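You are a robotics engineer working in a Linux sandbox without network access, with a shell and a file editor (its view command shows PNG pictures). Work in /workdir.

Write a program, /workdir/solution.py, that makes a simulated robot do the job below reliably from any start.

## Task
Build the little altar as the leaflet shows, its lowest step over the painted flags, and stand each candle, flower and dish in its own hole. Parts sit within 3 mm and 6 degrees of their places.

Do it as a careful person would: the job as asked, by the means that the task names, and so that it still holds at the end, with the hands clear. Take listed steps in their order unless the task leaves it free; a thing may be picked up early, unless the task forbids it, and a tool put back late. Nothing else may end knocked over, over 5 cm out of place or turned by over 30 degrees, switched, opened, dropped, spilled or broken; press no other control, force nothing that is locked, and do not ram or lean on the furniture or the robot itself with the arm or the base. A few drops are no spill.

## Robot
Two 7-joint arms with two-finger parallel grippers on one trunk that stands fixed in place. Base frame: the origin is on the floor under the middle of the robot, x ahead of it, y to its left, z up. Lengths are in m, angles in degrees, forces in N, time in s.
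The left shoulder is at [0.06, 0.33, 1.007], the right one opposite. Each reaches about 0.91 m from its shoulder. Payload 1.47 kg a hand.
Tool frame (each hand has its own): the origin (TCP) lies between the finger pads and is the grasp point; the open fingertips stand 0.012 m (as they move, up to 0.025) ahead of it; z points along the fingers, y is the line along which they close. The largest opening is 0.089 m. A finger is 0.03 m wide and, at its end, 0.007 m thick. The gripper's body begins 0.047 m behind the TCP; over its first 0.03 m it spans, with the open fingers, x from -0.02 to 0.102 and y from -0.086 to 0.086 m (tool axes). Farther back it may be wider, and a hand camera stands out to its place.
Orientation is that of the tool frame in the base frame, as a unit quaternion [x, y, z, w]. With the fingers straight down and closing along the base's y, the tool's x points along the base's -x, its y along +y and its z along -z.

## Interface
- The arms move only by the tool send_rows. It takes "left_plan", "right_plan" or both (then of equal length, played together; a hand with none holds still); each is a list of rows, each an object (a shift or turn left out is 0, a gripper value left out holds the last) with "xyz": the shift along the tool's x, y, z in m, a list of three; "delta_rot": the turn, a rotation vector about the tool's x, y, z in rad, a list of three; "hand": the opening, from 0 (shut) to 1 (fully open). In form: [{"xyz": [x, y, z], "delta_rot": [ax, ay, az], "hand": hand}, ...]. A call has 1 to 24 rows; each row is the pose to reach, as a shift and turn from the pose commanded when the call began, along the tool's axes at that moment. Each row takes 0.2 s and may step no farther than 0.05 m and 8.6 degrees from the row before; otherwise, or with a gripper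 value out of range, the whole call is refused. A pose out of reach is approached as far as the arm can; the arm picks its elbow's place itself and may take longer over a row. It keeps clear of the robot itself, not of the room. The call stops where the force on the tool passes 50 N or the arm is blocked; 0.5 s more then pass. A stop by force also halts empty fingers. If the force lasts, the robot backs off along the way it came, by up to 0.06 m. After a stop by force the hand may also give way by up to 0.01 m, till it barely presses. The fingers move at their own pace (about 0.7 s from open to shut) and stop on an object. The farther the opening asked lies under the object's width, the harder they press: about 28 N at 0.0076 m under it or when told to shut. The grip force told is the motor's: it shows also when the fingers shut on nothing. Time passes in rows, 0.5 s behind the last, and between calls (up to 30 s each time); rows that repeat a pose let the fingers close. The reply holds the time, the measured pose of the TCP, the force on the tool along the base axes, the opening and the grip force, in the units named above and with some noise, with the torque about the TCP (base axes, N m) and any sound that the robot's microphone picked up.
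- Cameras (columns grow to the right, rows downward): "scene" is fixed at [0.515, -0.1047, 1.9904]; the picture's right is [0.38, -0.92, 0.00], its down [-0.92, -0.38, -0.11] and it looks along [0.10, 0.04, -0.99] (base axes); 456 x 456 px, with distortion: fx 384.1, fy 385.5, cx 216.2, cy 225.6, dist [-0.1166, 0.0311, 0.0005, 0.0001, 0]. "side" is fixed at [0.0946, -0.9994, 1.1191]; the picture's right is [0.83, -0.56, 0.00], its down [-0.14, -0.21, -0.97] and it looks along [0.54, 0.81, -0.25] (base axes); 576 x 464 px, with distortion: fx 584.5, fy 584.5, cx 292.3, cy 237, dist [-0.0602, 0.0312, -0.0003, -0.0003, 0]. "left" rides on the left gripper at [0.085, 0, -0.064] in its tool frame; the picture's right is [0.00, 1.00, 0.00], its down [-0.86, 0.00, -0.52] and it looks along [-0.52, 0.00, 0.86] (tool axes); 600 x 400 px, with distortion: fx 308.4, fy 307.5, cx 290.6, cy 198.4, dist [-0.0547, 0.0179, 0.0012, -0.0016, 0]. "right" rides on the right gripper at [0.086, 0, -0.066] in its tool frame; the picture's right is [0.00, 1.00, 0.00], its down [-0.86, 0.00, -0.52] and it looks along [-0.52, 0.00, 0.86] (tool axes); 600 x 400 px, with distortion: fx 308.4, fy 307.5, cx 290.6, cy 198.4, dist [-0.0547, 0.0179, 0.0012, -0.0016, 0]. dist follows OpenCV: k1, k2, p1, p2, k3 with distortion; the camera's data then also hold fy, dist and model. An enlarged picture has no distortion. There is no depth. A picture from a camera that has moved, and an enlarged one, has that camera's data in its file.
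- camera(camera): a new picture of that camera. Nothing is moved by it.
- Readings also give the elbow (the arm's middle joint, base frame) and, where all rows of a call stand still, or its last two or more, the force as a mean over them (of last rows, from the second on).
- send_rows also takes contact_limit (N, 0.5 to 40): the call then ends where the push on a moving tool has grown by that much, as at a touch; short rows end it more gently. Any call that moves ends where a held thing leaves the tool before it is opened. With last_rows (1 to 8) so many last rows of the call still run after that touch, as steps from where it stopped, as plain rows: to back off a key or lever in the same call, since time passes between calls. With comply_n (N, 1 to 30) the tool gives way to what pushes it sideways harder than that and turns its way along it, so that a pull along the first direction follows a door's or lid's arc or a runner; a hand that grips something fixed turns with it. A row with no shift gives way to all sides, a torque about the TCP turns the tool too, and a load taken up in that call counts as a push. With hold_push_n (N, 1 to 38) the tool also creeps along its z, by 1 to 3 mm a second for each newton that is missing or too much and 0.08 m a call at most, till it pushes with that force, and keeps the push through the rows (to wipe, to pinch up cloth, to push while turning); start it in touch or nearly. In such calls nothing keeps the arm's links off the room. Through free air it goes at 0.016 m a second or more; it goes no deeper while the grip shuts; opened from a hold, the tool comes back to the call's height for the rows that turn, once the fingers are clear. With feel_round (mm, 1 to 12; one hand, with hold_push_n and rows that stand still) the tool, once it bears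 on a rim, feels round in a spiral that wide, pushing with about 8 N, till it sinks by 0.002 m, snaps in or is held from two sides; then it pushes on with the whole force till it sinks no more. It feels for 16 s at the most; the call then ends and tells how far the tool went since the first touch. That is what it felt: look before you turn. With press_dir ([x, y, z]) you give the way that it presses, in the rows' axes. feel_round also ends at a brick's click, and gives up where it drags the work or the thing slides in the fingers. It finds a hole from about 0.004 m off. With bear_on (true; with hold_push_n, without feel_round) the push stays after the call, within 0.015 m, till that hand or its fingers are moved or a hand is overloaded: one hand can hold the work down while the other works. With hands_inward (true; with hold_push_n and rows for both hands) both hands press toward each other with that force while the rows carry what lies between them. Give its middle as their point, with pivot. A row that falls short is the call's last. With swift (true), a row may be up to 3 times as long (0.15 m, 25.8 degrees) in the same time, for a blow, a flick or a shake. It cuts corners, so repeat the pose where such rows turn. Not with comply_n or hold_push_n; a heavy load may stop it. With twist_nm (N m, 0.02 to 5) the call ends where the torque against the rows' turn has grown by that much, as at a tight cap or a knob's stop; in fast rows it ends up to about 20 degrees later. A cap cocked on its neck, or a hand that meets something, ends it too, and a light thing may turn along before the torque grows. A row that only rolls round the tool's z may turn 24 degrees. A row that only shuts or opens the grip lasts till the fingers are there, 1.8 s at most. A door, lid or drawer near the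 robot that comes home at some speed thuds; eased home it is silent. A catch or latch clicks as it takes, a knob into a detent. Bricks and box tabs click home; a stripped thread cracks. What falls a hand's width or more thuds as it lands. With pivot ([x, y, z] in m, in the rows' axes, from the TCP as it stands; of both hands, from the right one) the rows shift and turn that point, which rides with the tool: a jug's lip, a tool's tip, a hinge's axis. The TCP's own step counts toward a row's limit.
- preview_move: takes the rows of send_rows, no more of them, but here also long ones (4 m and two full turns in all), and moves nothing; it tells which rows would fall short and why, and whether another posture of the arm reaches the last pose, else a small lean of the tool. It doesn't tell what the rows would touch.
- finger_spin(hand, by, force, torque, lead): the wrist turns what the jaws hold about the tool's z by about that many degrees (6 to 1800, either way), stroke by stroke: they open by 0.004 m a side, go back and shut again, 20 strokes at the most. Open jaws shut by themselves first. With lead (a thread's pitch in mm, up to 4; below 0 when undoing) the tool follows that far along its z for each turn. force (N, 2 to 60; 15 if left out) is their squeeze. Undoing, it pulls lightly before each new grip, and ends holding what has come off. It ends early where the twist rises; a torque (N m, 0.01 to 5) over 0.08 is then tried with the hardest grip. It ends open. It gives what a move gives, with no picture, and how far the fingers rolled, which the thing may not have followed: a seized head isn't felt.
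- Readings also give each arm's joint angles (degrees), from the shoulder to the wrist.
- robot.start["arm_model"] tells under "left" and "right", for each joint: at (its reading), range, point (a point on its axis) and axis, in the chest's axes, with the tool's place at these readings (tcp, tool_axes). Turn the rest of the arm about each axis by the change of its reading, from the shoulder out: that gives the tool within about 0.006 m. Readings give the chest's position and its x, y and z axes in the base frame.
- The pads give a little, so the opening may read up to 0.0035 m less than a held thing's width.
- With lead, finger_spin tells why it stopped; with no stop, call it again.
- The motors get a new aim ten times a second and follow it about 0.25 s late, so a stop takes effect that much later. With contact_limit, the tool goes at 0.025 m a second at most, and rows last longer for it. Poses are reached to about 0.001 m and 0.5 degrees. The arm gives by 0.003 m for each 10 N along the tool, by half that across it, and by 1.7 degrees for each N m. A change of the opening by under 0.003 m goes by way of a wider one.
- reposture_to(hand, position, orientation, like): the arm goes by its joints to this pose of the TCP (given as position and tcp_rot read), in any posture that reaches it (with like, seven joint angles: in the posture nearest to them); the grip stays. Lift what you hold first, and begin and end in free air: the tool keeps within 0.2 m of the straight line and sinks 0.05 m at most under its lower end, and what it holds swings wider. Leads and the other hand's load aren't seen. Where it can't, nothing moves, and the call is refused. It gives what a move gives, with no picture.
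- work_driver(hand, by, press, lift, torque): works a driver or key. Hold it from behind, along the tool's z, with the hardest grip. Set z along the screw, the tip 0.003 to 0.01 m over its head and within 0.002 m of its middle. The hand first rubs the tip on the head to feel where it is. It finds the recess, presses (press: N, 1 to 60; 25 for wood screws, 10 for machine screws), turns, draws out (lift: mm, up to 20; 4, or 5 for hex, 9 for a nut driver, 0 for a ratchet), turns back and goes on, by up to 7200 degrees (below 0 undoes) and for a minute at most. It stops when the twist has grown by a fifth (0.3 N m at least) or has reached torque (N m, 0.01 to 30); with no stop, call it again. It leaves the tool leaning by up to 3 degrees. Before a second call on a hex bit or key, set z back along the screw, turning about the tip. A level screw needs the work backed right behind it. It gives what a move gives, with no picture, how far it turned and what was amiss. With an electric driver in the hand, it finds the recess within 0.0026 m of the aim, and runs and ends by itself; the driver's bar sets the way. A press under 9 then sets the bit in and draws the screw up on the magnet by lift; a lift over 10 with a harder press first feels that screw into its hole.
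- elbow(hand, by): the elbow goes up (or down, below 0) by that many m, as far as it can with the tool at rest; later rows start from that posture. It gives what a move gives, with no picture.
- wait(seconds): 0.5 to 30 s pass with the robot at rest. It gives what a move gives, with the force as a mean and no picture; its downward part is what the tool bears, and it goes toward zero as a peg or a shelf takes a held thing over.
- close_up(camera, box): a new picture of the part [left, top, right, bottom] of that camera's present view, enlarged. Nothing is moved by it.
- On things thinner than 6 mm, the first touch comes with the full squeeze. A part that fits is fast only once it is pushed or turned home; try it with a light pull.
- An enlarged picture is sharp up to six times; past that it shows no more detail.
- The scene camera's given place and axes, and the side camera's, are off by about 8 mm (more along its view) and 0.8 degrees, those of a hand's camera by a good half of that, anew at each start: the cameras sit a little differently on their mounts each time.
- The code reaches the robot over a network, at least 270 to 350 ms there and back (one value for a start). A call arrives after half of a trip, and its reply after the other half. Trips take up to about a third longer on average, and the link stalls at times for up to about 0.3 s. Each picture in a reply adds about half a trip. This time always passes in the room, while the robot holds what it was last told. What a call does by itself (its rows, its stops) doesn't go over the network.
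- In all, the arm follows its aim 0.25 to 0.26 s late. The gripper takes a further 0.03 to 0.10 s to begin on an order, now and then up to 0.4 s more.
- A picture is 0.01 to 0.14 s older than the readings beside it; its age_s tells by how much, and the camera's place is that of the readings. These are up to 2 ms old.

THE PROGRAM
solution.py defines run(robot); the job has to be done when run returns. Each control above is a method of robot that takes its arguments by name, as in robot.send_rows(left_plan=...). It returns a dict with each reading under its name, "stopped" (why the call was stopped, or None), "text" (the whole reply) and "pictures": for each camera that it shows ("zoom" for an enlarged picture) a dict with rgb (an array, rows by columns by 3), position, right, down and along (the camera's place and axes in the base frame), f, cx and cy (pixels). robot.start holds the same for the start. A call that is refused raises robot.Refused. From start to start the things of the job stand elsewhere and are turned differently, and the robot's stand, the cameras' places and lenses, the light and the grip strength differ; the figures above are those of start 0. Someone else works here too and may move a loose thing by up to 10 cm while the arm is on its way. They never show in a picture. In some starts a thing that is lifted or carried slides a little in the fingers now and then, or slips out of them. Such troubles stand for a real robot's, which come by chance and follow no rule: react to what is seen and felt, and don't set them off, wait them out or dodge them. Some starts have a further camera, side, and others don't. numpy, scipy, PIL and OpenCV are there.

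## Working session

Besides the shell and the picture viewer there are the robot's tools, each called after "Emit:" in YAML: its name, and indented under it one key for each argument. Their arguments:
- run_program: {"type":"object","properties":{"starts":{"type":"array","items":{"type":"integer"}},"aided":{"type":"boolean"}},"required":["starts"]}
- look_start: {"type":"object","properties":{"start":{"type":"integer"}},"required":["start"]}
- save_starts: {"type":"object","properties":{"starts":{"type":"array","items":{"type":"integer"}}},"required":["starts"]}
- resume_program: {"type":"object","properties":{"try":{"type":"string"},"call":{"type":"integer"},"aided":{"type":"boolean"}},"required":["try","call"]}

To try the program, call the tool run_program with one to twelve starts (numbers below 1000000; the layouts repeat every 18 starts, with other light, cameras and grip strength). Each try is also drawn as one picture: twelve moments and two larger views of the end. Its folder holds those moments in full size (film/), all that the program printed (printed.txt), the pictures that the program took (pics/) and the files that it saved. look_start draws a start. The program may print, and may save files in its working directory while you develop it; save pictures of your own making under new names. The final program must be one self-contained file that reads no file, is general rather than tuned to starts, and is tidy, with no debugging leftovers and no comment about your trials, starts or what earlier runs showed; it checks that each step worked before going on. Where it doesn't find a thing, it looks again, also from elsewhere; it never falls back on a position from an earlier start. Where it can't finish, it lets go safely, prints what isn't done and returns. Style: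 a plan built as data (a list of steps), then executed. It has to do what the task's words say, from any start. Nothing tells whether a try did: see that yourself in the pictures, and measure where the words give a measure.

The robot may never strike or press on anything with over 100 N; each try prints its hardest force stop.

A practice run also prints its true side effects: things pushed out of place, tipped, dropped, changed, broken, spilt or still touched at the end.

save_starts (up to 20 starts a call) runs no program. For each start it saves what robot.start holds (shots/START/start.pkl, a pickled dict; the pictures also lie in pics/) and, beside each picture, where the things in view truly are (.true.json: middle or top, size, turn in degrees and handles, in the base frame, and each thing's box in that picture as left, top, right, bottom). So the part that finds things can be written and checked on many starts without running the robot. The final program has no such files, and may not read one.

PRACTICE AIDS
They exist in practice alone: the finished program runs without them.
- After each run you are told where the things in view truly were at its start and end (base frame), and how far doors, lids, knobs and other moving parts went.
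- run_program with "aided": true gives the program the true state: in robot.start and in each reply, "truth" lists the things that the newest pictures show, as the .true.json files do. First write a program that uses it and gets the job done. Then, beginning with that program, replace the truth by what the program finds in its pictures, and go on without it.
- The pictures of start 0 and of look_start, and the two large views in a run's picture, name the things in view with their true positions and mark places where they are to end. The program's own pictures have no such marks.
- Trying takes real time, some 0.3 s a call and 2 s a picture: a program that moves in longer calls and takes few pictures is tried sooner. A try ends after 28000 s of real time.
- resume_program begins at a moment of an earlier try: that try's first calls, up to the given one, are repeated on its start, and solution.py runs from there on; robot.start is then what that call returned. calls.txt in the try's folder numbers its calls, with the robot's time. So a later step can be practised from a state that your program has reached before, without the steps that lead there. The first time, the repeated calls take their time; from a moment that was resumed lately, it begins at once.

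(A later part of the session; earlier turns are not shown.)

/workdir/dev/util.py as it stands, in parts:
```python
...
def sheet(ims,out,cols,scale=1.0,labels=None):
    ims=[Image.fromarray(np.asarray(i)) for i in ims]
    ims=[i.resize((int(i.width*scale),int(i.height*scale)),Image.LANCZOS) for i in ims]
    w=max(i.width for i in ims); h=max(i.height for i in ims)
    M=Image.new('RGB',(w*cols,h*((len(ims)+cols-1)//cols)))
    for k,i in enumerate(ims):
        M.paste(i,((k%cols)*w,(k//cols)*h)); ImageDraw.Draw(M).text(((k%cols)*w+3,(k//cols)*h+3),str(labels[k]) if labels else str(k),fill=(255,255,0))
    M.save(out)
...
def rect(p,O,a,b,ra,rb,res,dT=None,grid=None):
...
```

```bash
cd /workdir && ls && cat dev/x_core.py && cat dev/util.py && cat dev/e6.py
```

```text
dev
montage.py
pics
runs
shots
solution.py
start0
v
import numpy as np, pickle, cv2, time
from scipy.spatial.transform import Rotation as Rot
np.set_printoptions(precision=4, suppress=True, linewidth=160)
def pose(R, p):
    T = np.eye(4); T[:3,:3] = R; T[:3,3] = p; return T
def inv(T):
    return pose(T[:3,:3].T, -T[:3,:3].T @ T[:3,3])
def rz(d): return Rot.from_euler('z', d, degrees=True).as_matrix()
def ry(d): return Rot.from_euler('y', d, degrees=True).as_matrix()
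def rx(d): return Rot.from_euler('x', d, degrees=True).as_matrix()
def tool_rot(yaw, tilt, roll=0):
    """camera on the far side; fingers lean forward by tilt, heading yaw"""
    return rz(yaw) @ ry(-tilt) @ np.diag([1., -1., -1.]) @ rz(roll)
class X:
    def __init__(s, robot):
        s.robot = robot; s.r = robot.start; s.cmd = {h: s.meas(h) for h in ('left','right')}
        s.log=[]
    def meas(s, h):
        return pose(Rot.from_quat(s.r[h+'_tcp_rot']).as_matrix(), s.r[h+'_position'])
    def rows(s, h, Ts, hand=None, lin=0.045, ang=8.0):
        out=[]; A=s.cmd[h]
        for B in Ts:
            rv=Rot.from_matrix(A[:3,:3].T@B[:3,:3]).as_rotvec()
            n=int(max(1,np.ceil(np.linalg.norm(B[:3,3]-A[:3,3])/lin),np.ceil(np.degrees(np.linalg.norm(rv))/ang)))
            for i in range(1,n+1):
                out.append(pose(A[:3,:3]@Rot.from_rotvec(rv*i/n).as_matrix(), A[:3,3]+(B[:3,3]-A[:3,3])*i/n))
            A=B
        return out
    def go(s, h, Ts, hand=None, lin=0.045, ang=8.0, show=True, **kw):
        if isinstance(Ts,np.ndarray): Ts=[Ts]
        R=s.rows(h,Ts,lin=lin,ang=ang)
        for i in range(0,len(R),24):
            ch=R[i:i+24]; I=inv(s.cmd[h]); plan=[]
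            for T in ch:
                D=I@T; row={'xyz':D[:3,3].tolist(),'delta_rot':Rot.from_matrix(D[:3,:3]).as_rotvec().tolist()}
                if hand is not None: row['hand']=hand
                plan.append(row)
            s.r=s.robot.send_rows(**{h+'_plan':plan},**kw)
            s.cmd[h]=ch[-1]
            if s.r['stopped'] or 'out of reach' in s.r['text']:
                if not s.r['stopped']: print('OUT OF REACH',[l for l in s.r['text'].split('\n') if 'out of reach' in l])
                s.cmd[h]=s.meas(h); break
        D=inv(Ts[-1])@s.meas(h)
        if show: print(h,'t',s.r['clock'],'at',s.r[h+'_position'],'err mm',(s.meas(h)[:3,3]-Ts[-1][:3,3])*1e3,'deg',np.degrees(Rot.from_matrix(D[:3,:3]).as_rotvec()).round(2),'F',s.r[h+'_contact_force'],'w',s.r[h+'_grip_width'],'q',s.r[h+'_joint angles'],s.r['stopped'] or '')
        return s.r
    def shot(s,cam,box=None,tag=''):
        r=s.robot.camera(camera=cam) if box is None else s.robot.close_up(camera=cam,box=[float(b) for b in box])
        p=list(r['pictures'].values())[0]
        s.log.append(dict(tag=tag,cam=cam,box=box,pic=p,T={h:s.meas(h) for h in ('left','right')},w={h:s.r[h+'_grip_width'] for h in ('left','right')}))
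        return p
    def save(s,name='log.pkl'):
        pickle.dump(s.log,open(name,'wb'))
    def view(s,h,target,dist,yaw,tilt,roll=0):
        R=tool_rot(yaw,tilt,roll)
        c=np.array(target)-dist*(R@np.array([-0.518,0,0.8554]))
        return pose(R,c-R@np.array([0.085,0,-0.065]))
class Kin:
    def __init__(s, m, chest):
        s.at=np.radians(m['at']); s.lim=np.radians(m['range']); s.P=np.array(m['point'])+chest
        s.A=np.array(m['axis']); s.A/=np.linalg.norm(s.A,axis=1)[:,None]
        U,_,Vt=np.linalg.svd(np.array(m['tool_axes']).T); s.T0=pose(U@Vt,np.array(m['tcp'])+chest)
    def fk(s,q):
        T=np.eye(4); P=[];A=[]
        Rs=Rot.from_rotvec(s.A*(q-s.at)[:,None]).as_matrix()
        for i in range(7):
            P.append(T[:3,:3]@s.P[i]+T[:3,3]); A.append(T[:3,:3]@s.A[i])
            T=T@pose(Rs[i],s.P[i]-Rs[i]@s.P[i])
        return T@s.T0,np.array(P),np.array(A)
    def ik(s,T,q0=None,n=80):
        sg=s.A[0,2]; d=T[:3,3]-0.15*T[:3,2]-s.P[0]; az=np.arctan2(d[1],d[0])
        xh=T[:3,0]+T[:3,2]; yaw=np.arctan2(-T[0,1],T[1,1])+np.pi; yaw=(yaw+np.pi)%(2*np.pi)-np.pi
        q=np.array([sg*az,.5,0,1.6,0,.6,sg*(az-yaw)]) if q0 is None else np.array(q0,float)
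        for i in range(n):
            F,P,A=s.fk(q); e=np.r_[T[:3,3]-F[:3,3],0.3*Rot.from_matrix(T[:3,:3]@F[:3,:3].T).as_rotvec()]
            J=np.r_[np.cross(A,F[:3,3]-P).T,0.3*A.T]; Ji=J.T@np.linalg.inv(J@J.T+1e-4*np.eye(6))
            g=np.zeros(7); g[2]=-0.3*q[2] if i<n-15 else 0
            dq=Ji@e+(np.eye(7)-Ji@J)@g; q=np.clip(q+dq*min(1,0.3/max(np.abs(dq).max(),1e-9)),s.lim[:,0],s.lim[:,1])
        return q,np.linalg.norm(e)
def margin(h,T):
    S=np.array([0.06,0.33 if h=='left' else -0.33,1.007]); d=S-(T[:3,3]-0.2468*T[:3,2]); a=d@T[:3,2]
    return 0.6489-np.hypot(a,np.linalg.norm(d-a*T[:3,2])-0.076)
def setup(robot):
    x=X(robot); x.K={h:Kin(robot.start['arm_model'][h],np.array(robot.start['chest position'])) for h in ('left','right')}
    return x
def jump(x,h,T,q0=None):
    q,e=x.K[h].ik(T,q0)
    x.r=x.robot.reposture_to(hand=h,position=T[:3,3].tolist(),orientation=Rot.from_matrix(T[:3,:3]).as_quat().tolist(),like=np.degrees(q).tolist())
    x.cmd[h]=T
    print('jump',h,'t',x.r['clock'],np.degrees(q).round(0),x.r[h+'_joint angles'],((x.meas(h)[:3,3]-T[:3,3])*1e3).round(1),x.r['stopped'] or '')
def sh(T,d): 
    T=T.copy(); T[:3,3]+=d; return T
def base(x): return [(t['centre'],t['yaw']) for t in x.robot.camera(camera='scene')['truth'] if t['name']=='altar base']
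def zoom(x,cam,P,size,tag=''):
    if cam in ('left','right'):
        T=x.meas(cam); R=T[:3,:3]@np.array([[0,1,0],[-.8554,0,-.518],[-.518,0,.8554]]).T; c=T[:3,3]+T[:3,:3]@np.array([.0855,0,-.065]); p=x.robot.start['pictures'][cam]
    else:
        p=x.robot.start['pictures'][cam]; R=np.array([p['right'],p['down'],p['along']]).T; c=p['position']
    H,W=p['rgb'].shape[:2]
    q=R.T@(np.array(P)-c); u=p['cx']+p['f']*q[0]/q[2]; v=p['cy']+p['f']*q[1]/q[2]
    w=min(W,max(W/6,size/q[2]*p['f'])); hh=w*H/W
    u=np.clip(u,w/2,W-w/2); v=np.clip(v,hh/2,H-hh/2)
    return x.shot(cam,[u-w/2,v-hh/2,u+w/2,v+hh/2],tag)
def grip(x,h,w):
    x.r=x.robot.send_rows(**{h+'_plan':[{'hand':min(1,w/0.089)}]*2}); return x.r[h+'_grip_width']
import pickle, numpy as np, cv2
from PIL import Image, ImageDraw
def sheet(ims,out,cols,scale=1.0,labels=None):
    ims=[Image.fromarray(np.asarray(i)) for i in ims]
    ims=[i.resize((int(i.width*scale),int(i.height*scale)),Image.LANCZOS) for i in ims]
    w=max(i.width for i in ims); h=max(i.height for i in ims)
    M=Image.new('RGB',(w*cols,h*((len(ims)+cols-1)//cols)))
    for k,i in enumerate(ims):
        M.paste(i,((k%cols)*w,(k//cols)*h)); ImageDraw.Draw(M).text(((k%cols)*w+3,(k//cols)*h+3),str(labels[k]) if labels else str(k),fill=(255,255,0))
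    M.save(out)
def proj(p,P,dT=None):
    R=np.array([p['right'],p['down'],p['along']]).T; c=np.array(p['position'])
    if dT is not None: c=c+R@dT[:3,3]; R=R@dT[:3,:3]
    q=(np.asarray(P)-c)@R; x=q[...,0]/q[...,2]; y=q[...,1]/q[...,2]
    if 'dist' in p:
        k1,k2,p1,p2,k3=p['dist']; r2=x*x+y*y; g=1+k1*r2+k2*r2*r2
        x,y=x*g+2*p1*x*y+p2*(r2+2*x*x),y*g+p1*(r2+2*y*y)+2*p2*x*y
    return np.stack([p['cx']+p['f']*x,p['cy']+p.get('fy',p['f'])*y],-1)
def rect(p,O,a,b,ra,rb,res,dT=None,grid=None):
    A,B=np.meshgrid(np.arange(*ra,res),np.arange(*rb,res))
    uv=proj(p,np.array(O)+A[...,None]*np.array(a)*1e-3+B[...,None]*np.array(b)*1e-3,dT).astype(np.float32)
    im=cv2.remap(p['rgb'],uv[...,0],uv[...,1],cv2.INTER_CUBIC)
    if grid:
        im=(255*(im/255.)**0.6).astype(np.uint8)
        for v in range(int(np.ceil(ra[0]/grid))*grid,int(ra[1]),grid):
            k=int(round((v-ra[0])/res)); im[::4,k]=(0,255,255); cv2.putText(im,str(v),(k+1,10),0,.35,(255,255,0))
        for v in range(int(np.ceil(rb[0]/grid))*grid,int(rb[1]),grid):
            k=int(round((v-rb[0])/res)); im[k,::4]=(0,255,255); cv2.putText(im,str(v),(1,k-1),0,.35,(255,255,0))
    return im
def run(robot):
    x=setup(robot)
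    park={h:pose(tool_rot(0,10),[0.42,s*0.42,1.05]) for h,s in (('left',1),('right',-1))}
    for h in park: jump(x,h,park[h])
    for y in (.3,-.03,-.36): zoom(x,'scene',[.73,y,.76],.6,'scene')
    for h,s,P in (('right',-1,[.72,-.27,.76]),('left',1,[.72,.16,.76])):
        for yaw,tilt,d in [(0,31,.38),(-10,52,.32),(-55,33,.32),(-100,12,.33),(35,28,.33)]:
            x.go(h,x.view(h,P,d,s*yaw,tilt)); x.r=robot.wait(seconds=0.5)
            x.shot(h,tag='cal')
        x.go(h,park[h])
    x.save()
```

View /workdir/start0/pics/000_scene.png

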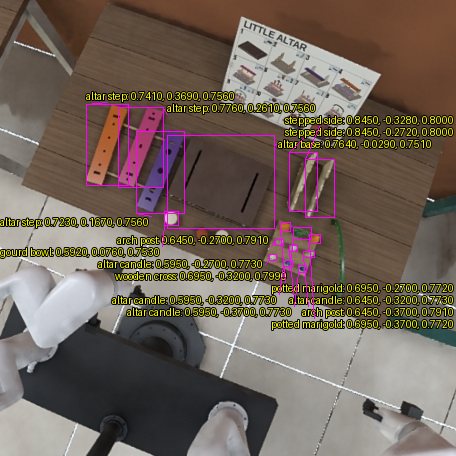

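```bash
cd /workdir; cat > dev/v1.py <<'E'
import sys; sys.path.insert(0,'dev')
from util import *
L=pickle.load(open('runs/009_start5/log.pkl','rb'))
sheet([l['pic']['rgb'] for l in L[:3]],'v/a.png',3)
sheet([l['pic']['rgb'] for l in L[3:]],'v/b.png',3)
for l in L[:4]: print({k:(v if k!='rgb' else v.shape) for k,v in l['pic'].items()})
E
python3 dev/v1.py; cat shots/5/pics/000_scene.true.json | head -c 1500
```

```text
{'position': array([ 0.2809, -0.461 ,  2.2595]), 'right': array([ 0.7218, -0.6921,  0.    ]), 'down': array([-0.6397, -0.6673, -0.3814]), 'along': array([ 0.2639,  0.2753, -0.9244]), 'f': 1277.7, 'cx': 382.5, 'cy': 397.8, 'age_s': 0.059, 'rgb': (456, 456, 3)}
{'position': array([ 0.2809, -0.461 ,  2.2595]), 'right': array([ 0.7218, -0.6921,  0.    ]), 'down': array([-0.6397, -0.6673, -0.3814]), 'along': array([ 0.2639,  0.2753, -0.9244]), 'f': 1223.1, 'cx': 208.2, 'cy': 230.3, 'age_s': 0.108, 'rgb': (456, 456, 3)}
{'position': array([ 0.2809, -0.461 ,  2.2595]), 'right': array([ 0.7218, -0.6921,  0.    ]), 'down': array([-0.6397, -0.6673, -0.3814]), 'along': array([ 0.2639,  0.2753, -0.9244]), 'f': 1133.8, 'cx': 34.3, 'cy': 62.9, 'age_s': 0.09, 'rgb': (456, 456, 3)}
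{'position': array([ 0.7219, -0.2723,  1.1373]), 'right': array([-0.0019, -1.    ,  0.0045]), 'down': array([-1.    ,  0.0019,  0.0028]), 'along': array([-0.0028, -0.0045, -1.    ]), 'f': 308.4, 'cx': 290.6, 'cy': 198.4, 'fy': 307.5, 'dist': array([-0.0547,  0.0179,  0.0012, -0.0016,  0.    ]), 'model': 'radial', 'age_s': 0.034, 'rgb': (400, 600, 3)}
{"time_s": 0.0, "things": [{"name": "altar base", "centre": [0.775, -0.053, 0.751], "size": [0.29, 0.21, 0.022], "yaw": -78.0, "tilt": 0, "foot_top_z": [0.74, 0.762], "box": [177, 175, 300, 284]}, {"name": "stepped side", "centre": [0.845, -0.272, 0.8], "size": [0.008, 0.18, 0.116], "yaw": -90.0, "tilt": 0, "foot_top_z": [0.742, 0.858], "box": [287, 229, 338, 284]}, {"name": "stepped side", "centre": [0.845, -0.328, 0.8], "size": [0.008, 0.18, 0.116], "yaw": -90.0, "tilt": 0, "foot_top_z": [0.742, 0.858], "box": [302, 242, 354, 298]}, {"name": "altar step", "centre": [0.758, 0.167, 0.756], "size": [0.27, 0.056, 0.008], "yaw": 4.0, "tilt": 0, "foot_top_z": [0.752, 0.76], "box": [145, 147, 221, 218]}, {"name": "altar step", "centre": [0.76, 0.393, 0.754], "size": [0.27, 0.056, 0.008], "yaw": -4.0, "tilt": 16, "foot_top_z": [0.74, 0.768], "box": [96, 107, 175, 165]}, {"name": "altar step", "centre": [0.72, 0.299, 0.756], "size": [0.27, 0.056, 0.008], "yaw": -1.0, "tilt": 0, "foot_top_z": [0.752, 0.76], "box": [106, 130, 185, 195]}, {"name": "wooden cross", "centre": [0.695, -0.32, 0.799], "size": [0.054, 0.02, 0.11], "yaw": -90.0, "tilt": 0, "foot_top_z": [0.744, 0.854], "box": [280, 295, 298, 316]}, {"name": "arch post", "centre": [0.645, -0.27, 0.791], "size": [0.016, 0.016, 0.094], "yaw": -90.0, "tilt": 0, "foot_top_z": [0.744, 0.838], "box": [257, 300, 265, 313]}, {"name": "potted marigold", "centre": [0.695, -0.27, 0.772],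 "size": [0.031, 0.031, 0.057], "yaw": -90.0, "tilt"
```

View /workdir/v/a.png

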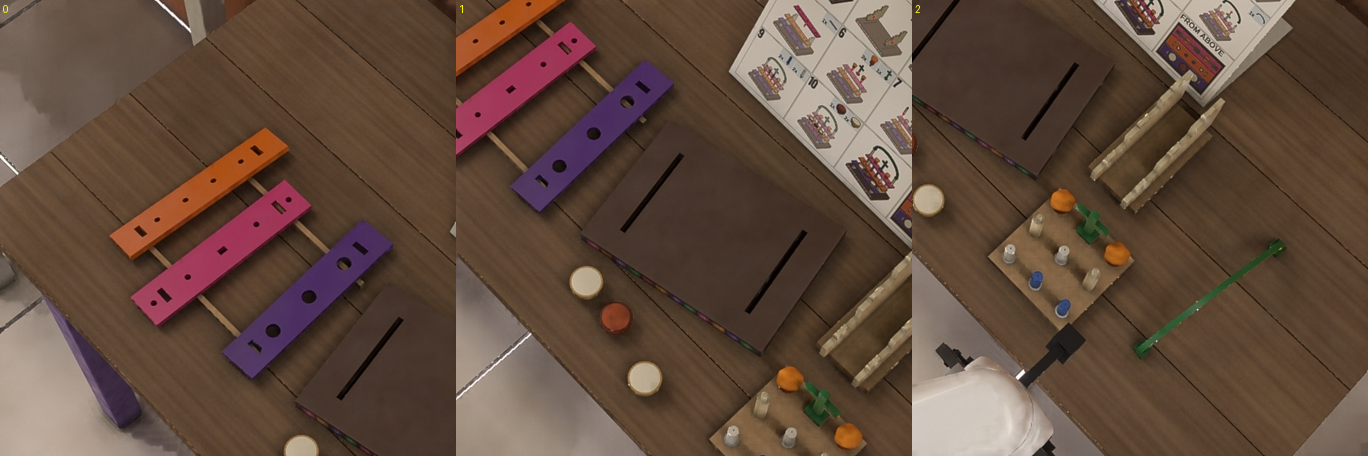

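View /workdir/v/b.png

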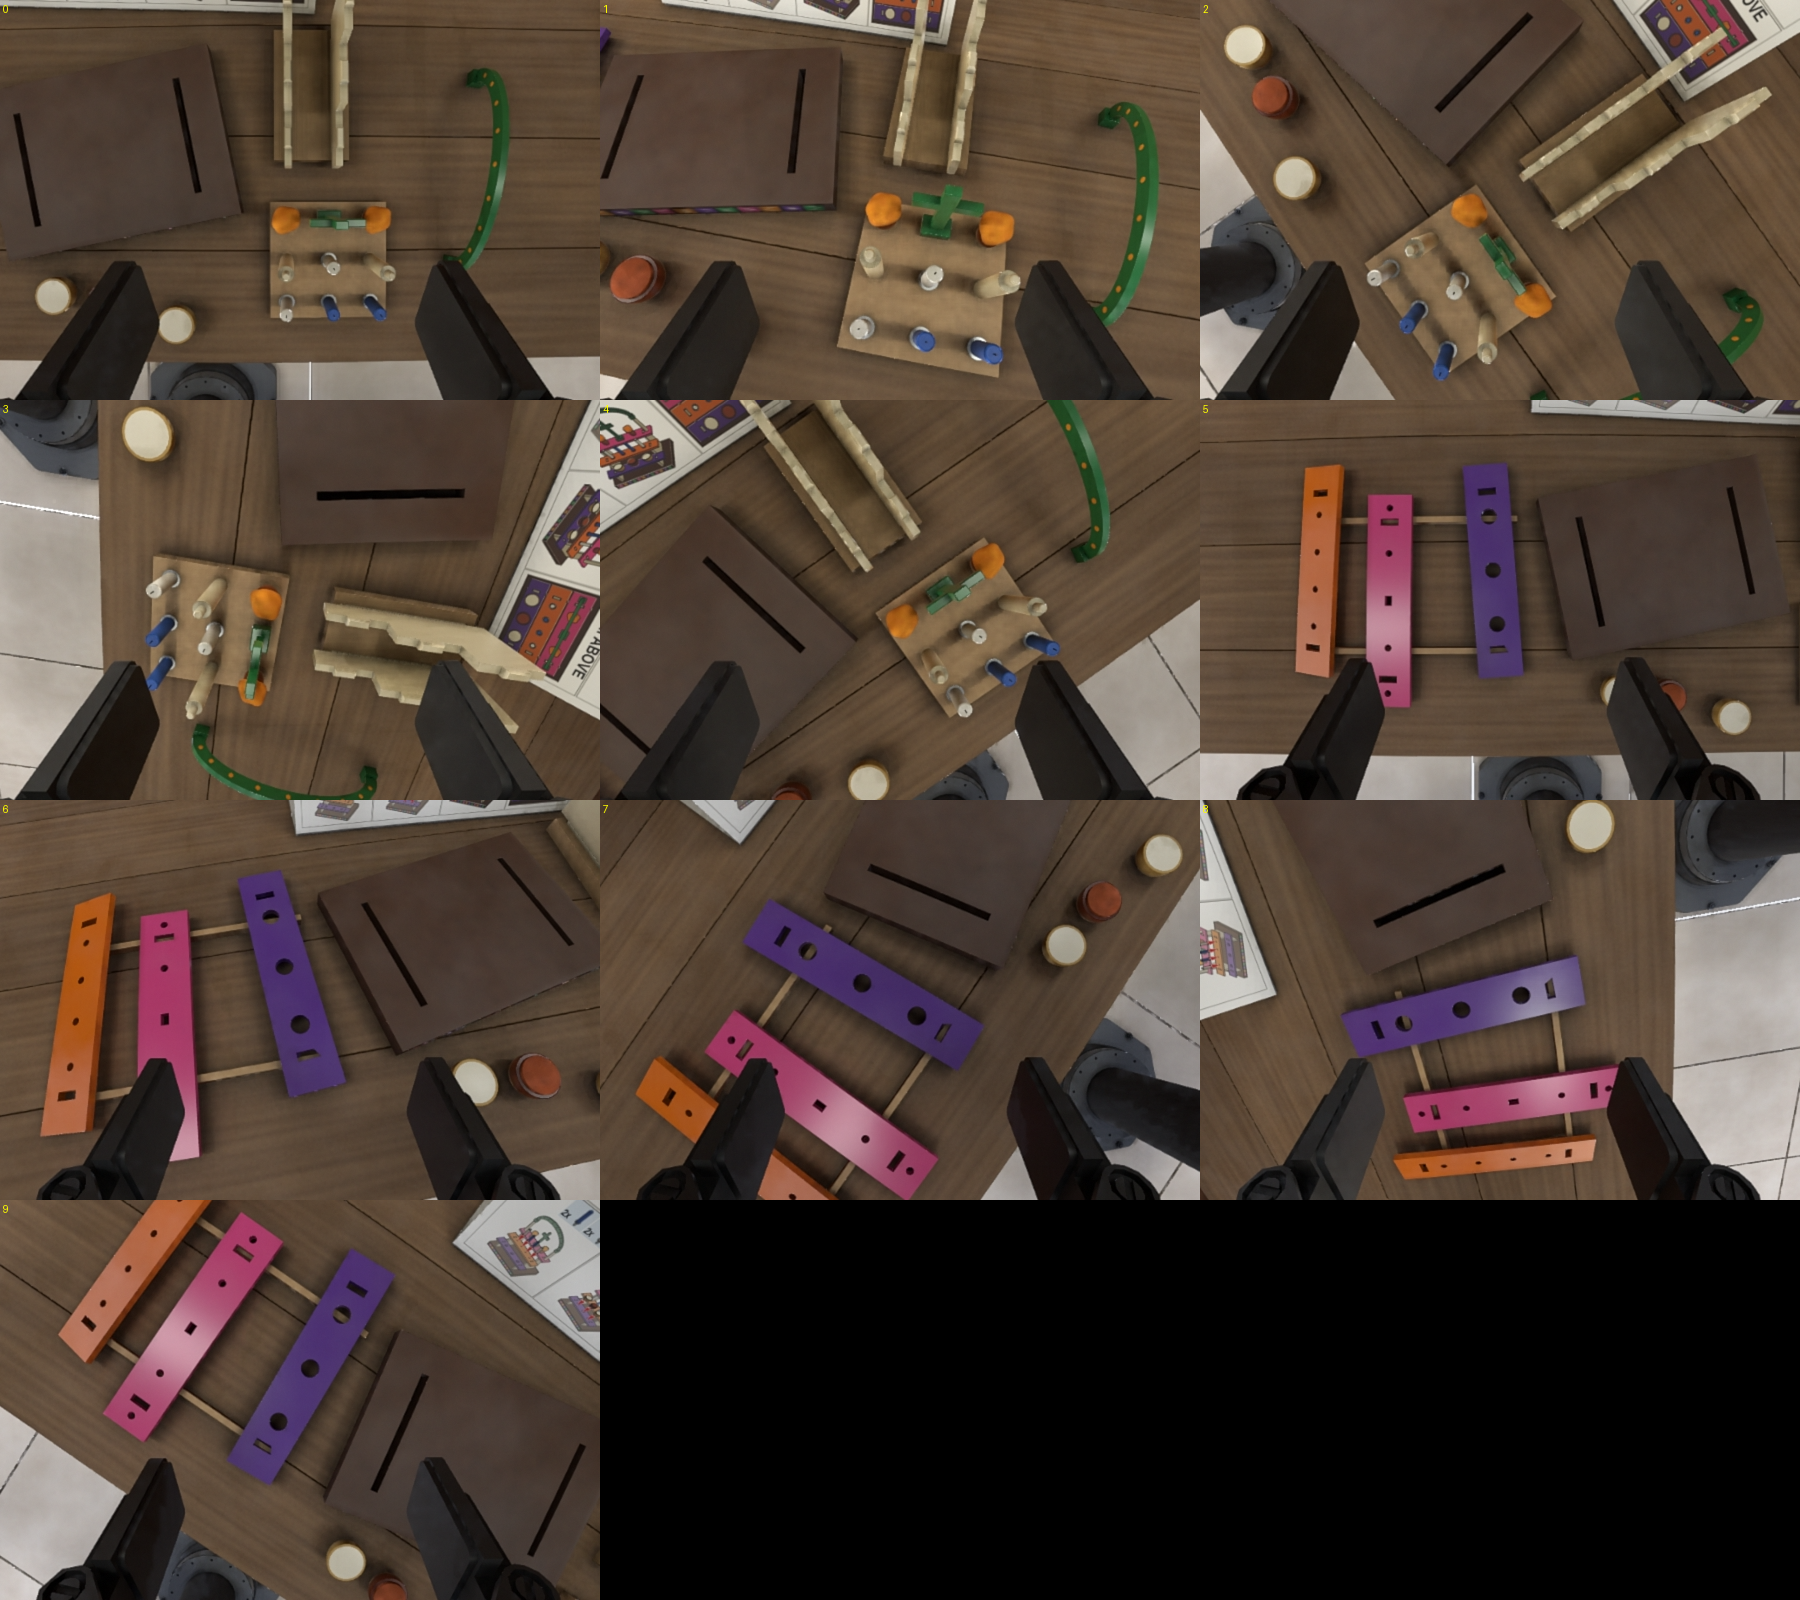

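```bash
cd /workdir && cat > dev/v2.py <<'E'
import sys; sys.path.insert(0,'dev')
from util import *
ims=[];lab=[]
for s in (0,2,5,9,12,17,21,33,52,67):
    L=pickle.load(open(f'runs/009_start{s}/log.pkl','rb'))
    ims.append(rect(L[5]['pic'],[0.96,-0.2,0.78],[0,-1,0],[-0.8,0,-0.6],(-130,130),(-110,70),0.8)); lab.append(s)
sheet(ims,'v/a.png',5,labels=lab)
ims=[];lab=[]
for s in range(18):
    S=pickle.load(open(f'shots/{s}/start.pkl','rb'))
    ims.append(rect(S['pictures']['scene'],[0.96,-0.05,0.78],[0,-1,0],[-0.8,0,-0.6],(-300,300),(-300,90),2.0)); lab.append(s)
sheet(ims,'v/b.png',6,labels=lab)
E
python3 dev/v2.py
```

```text
(no output)
```

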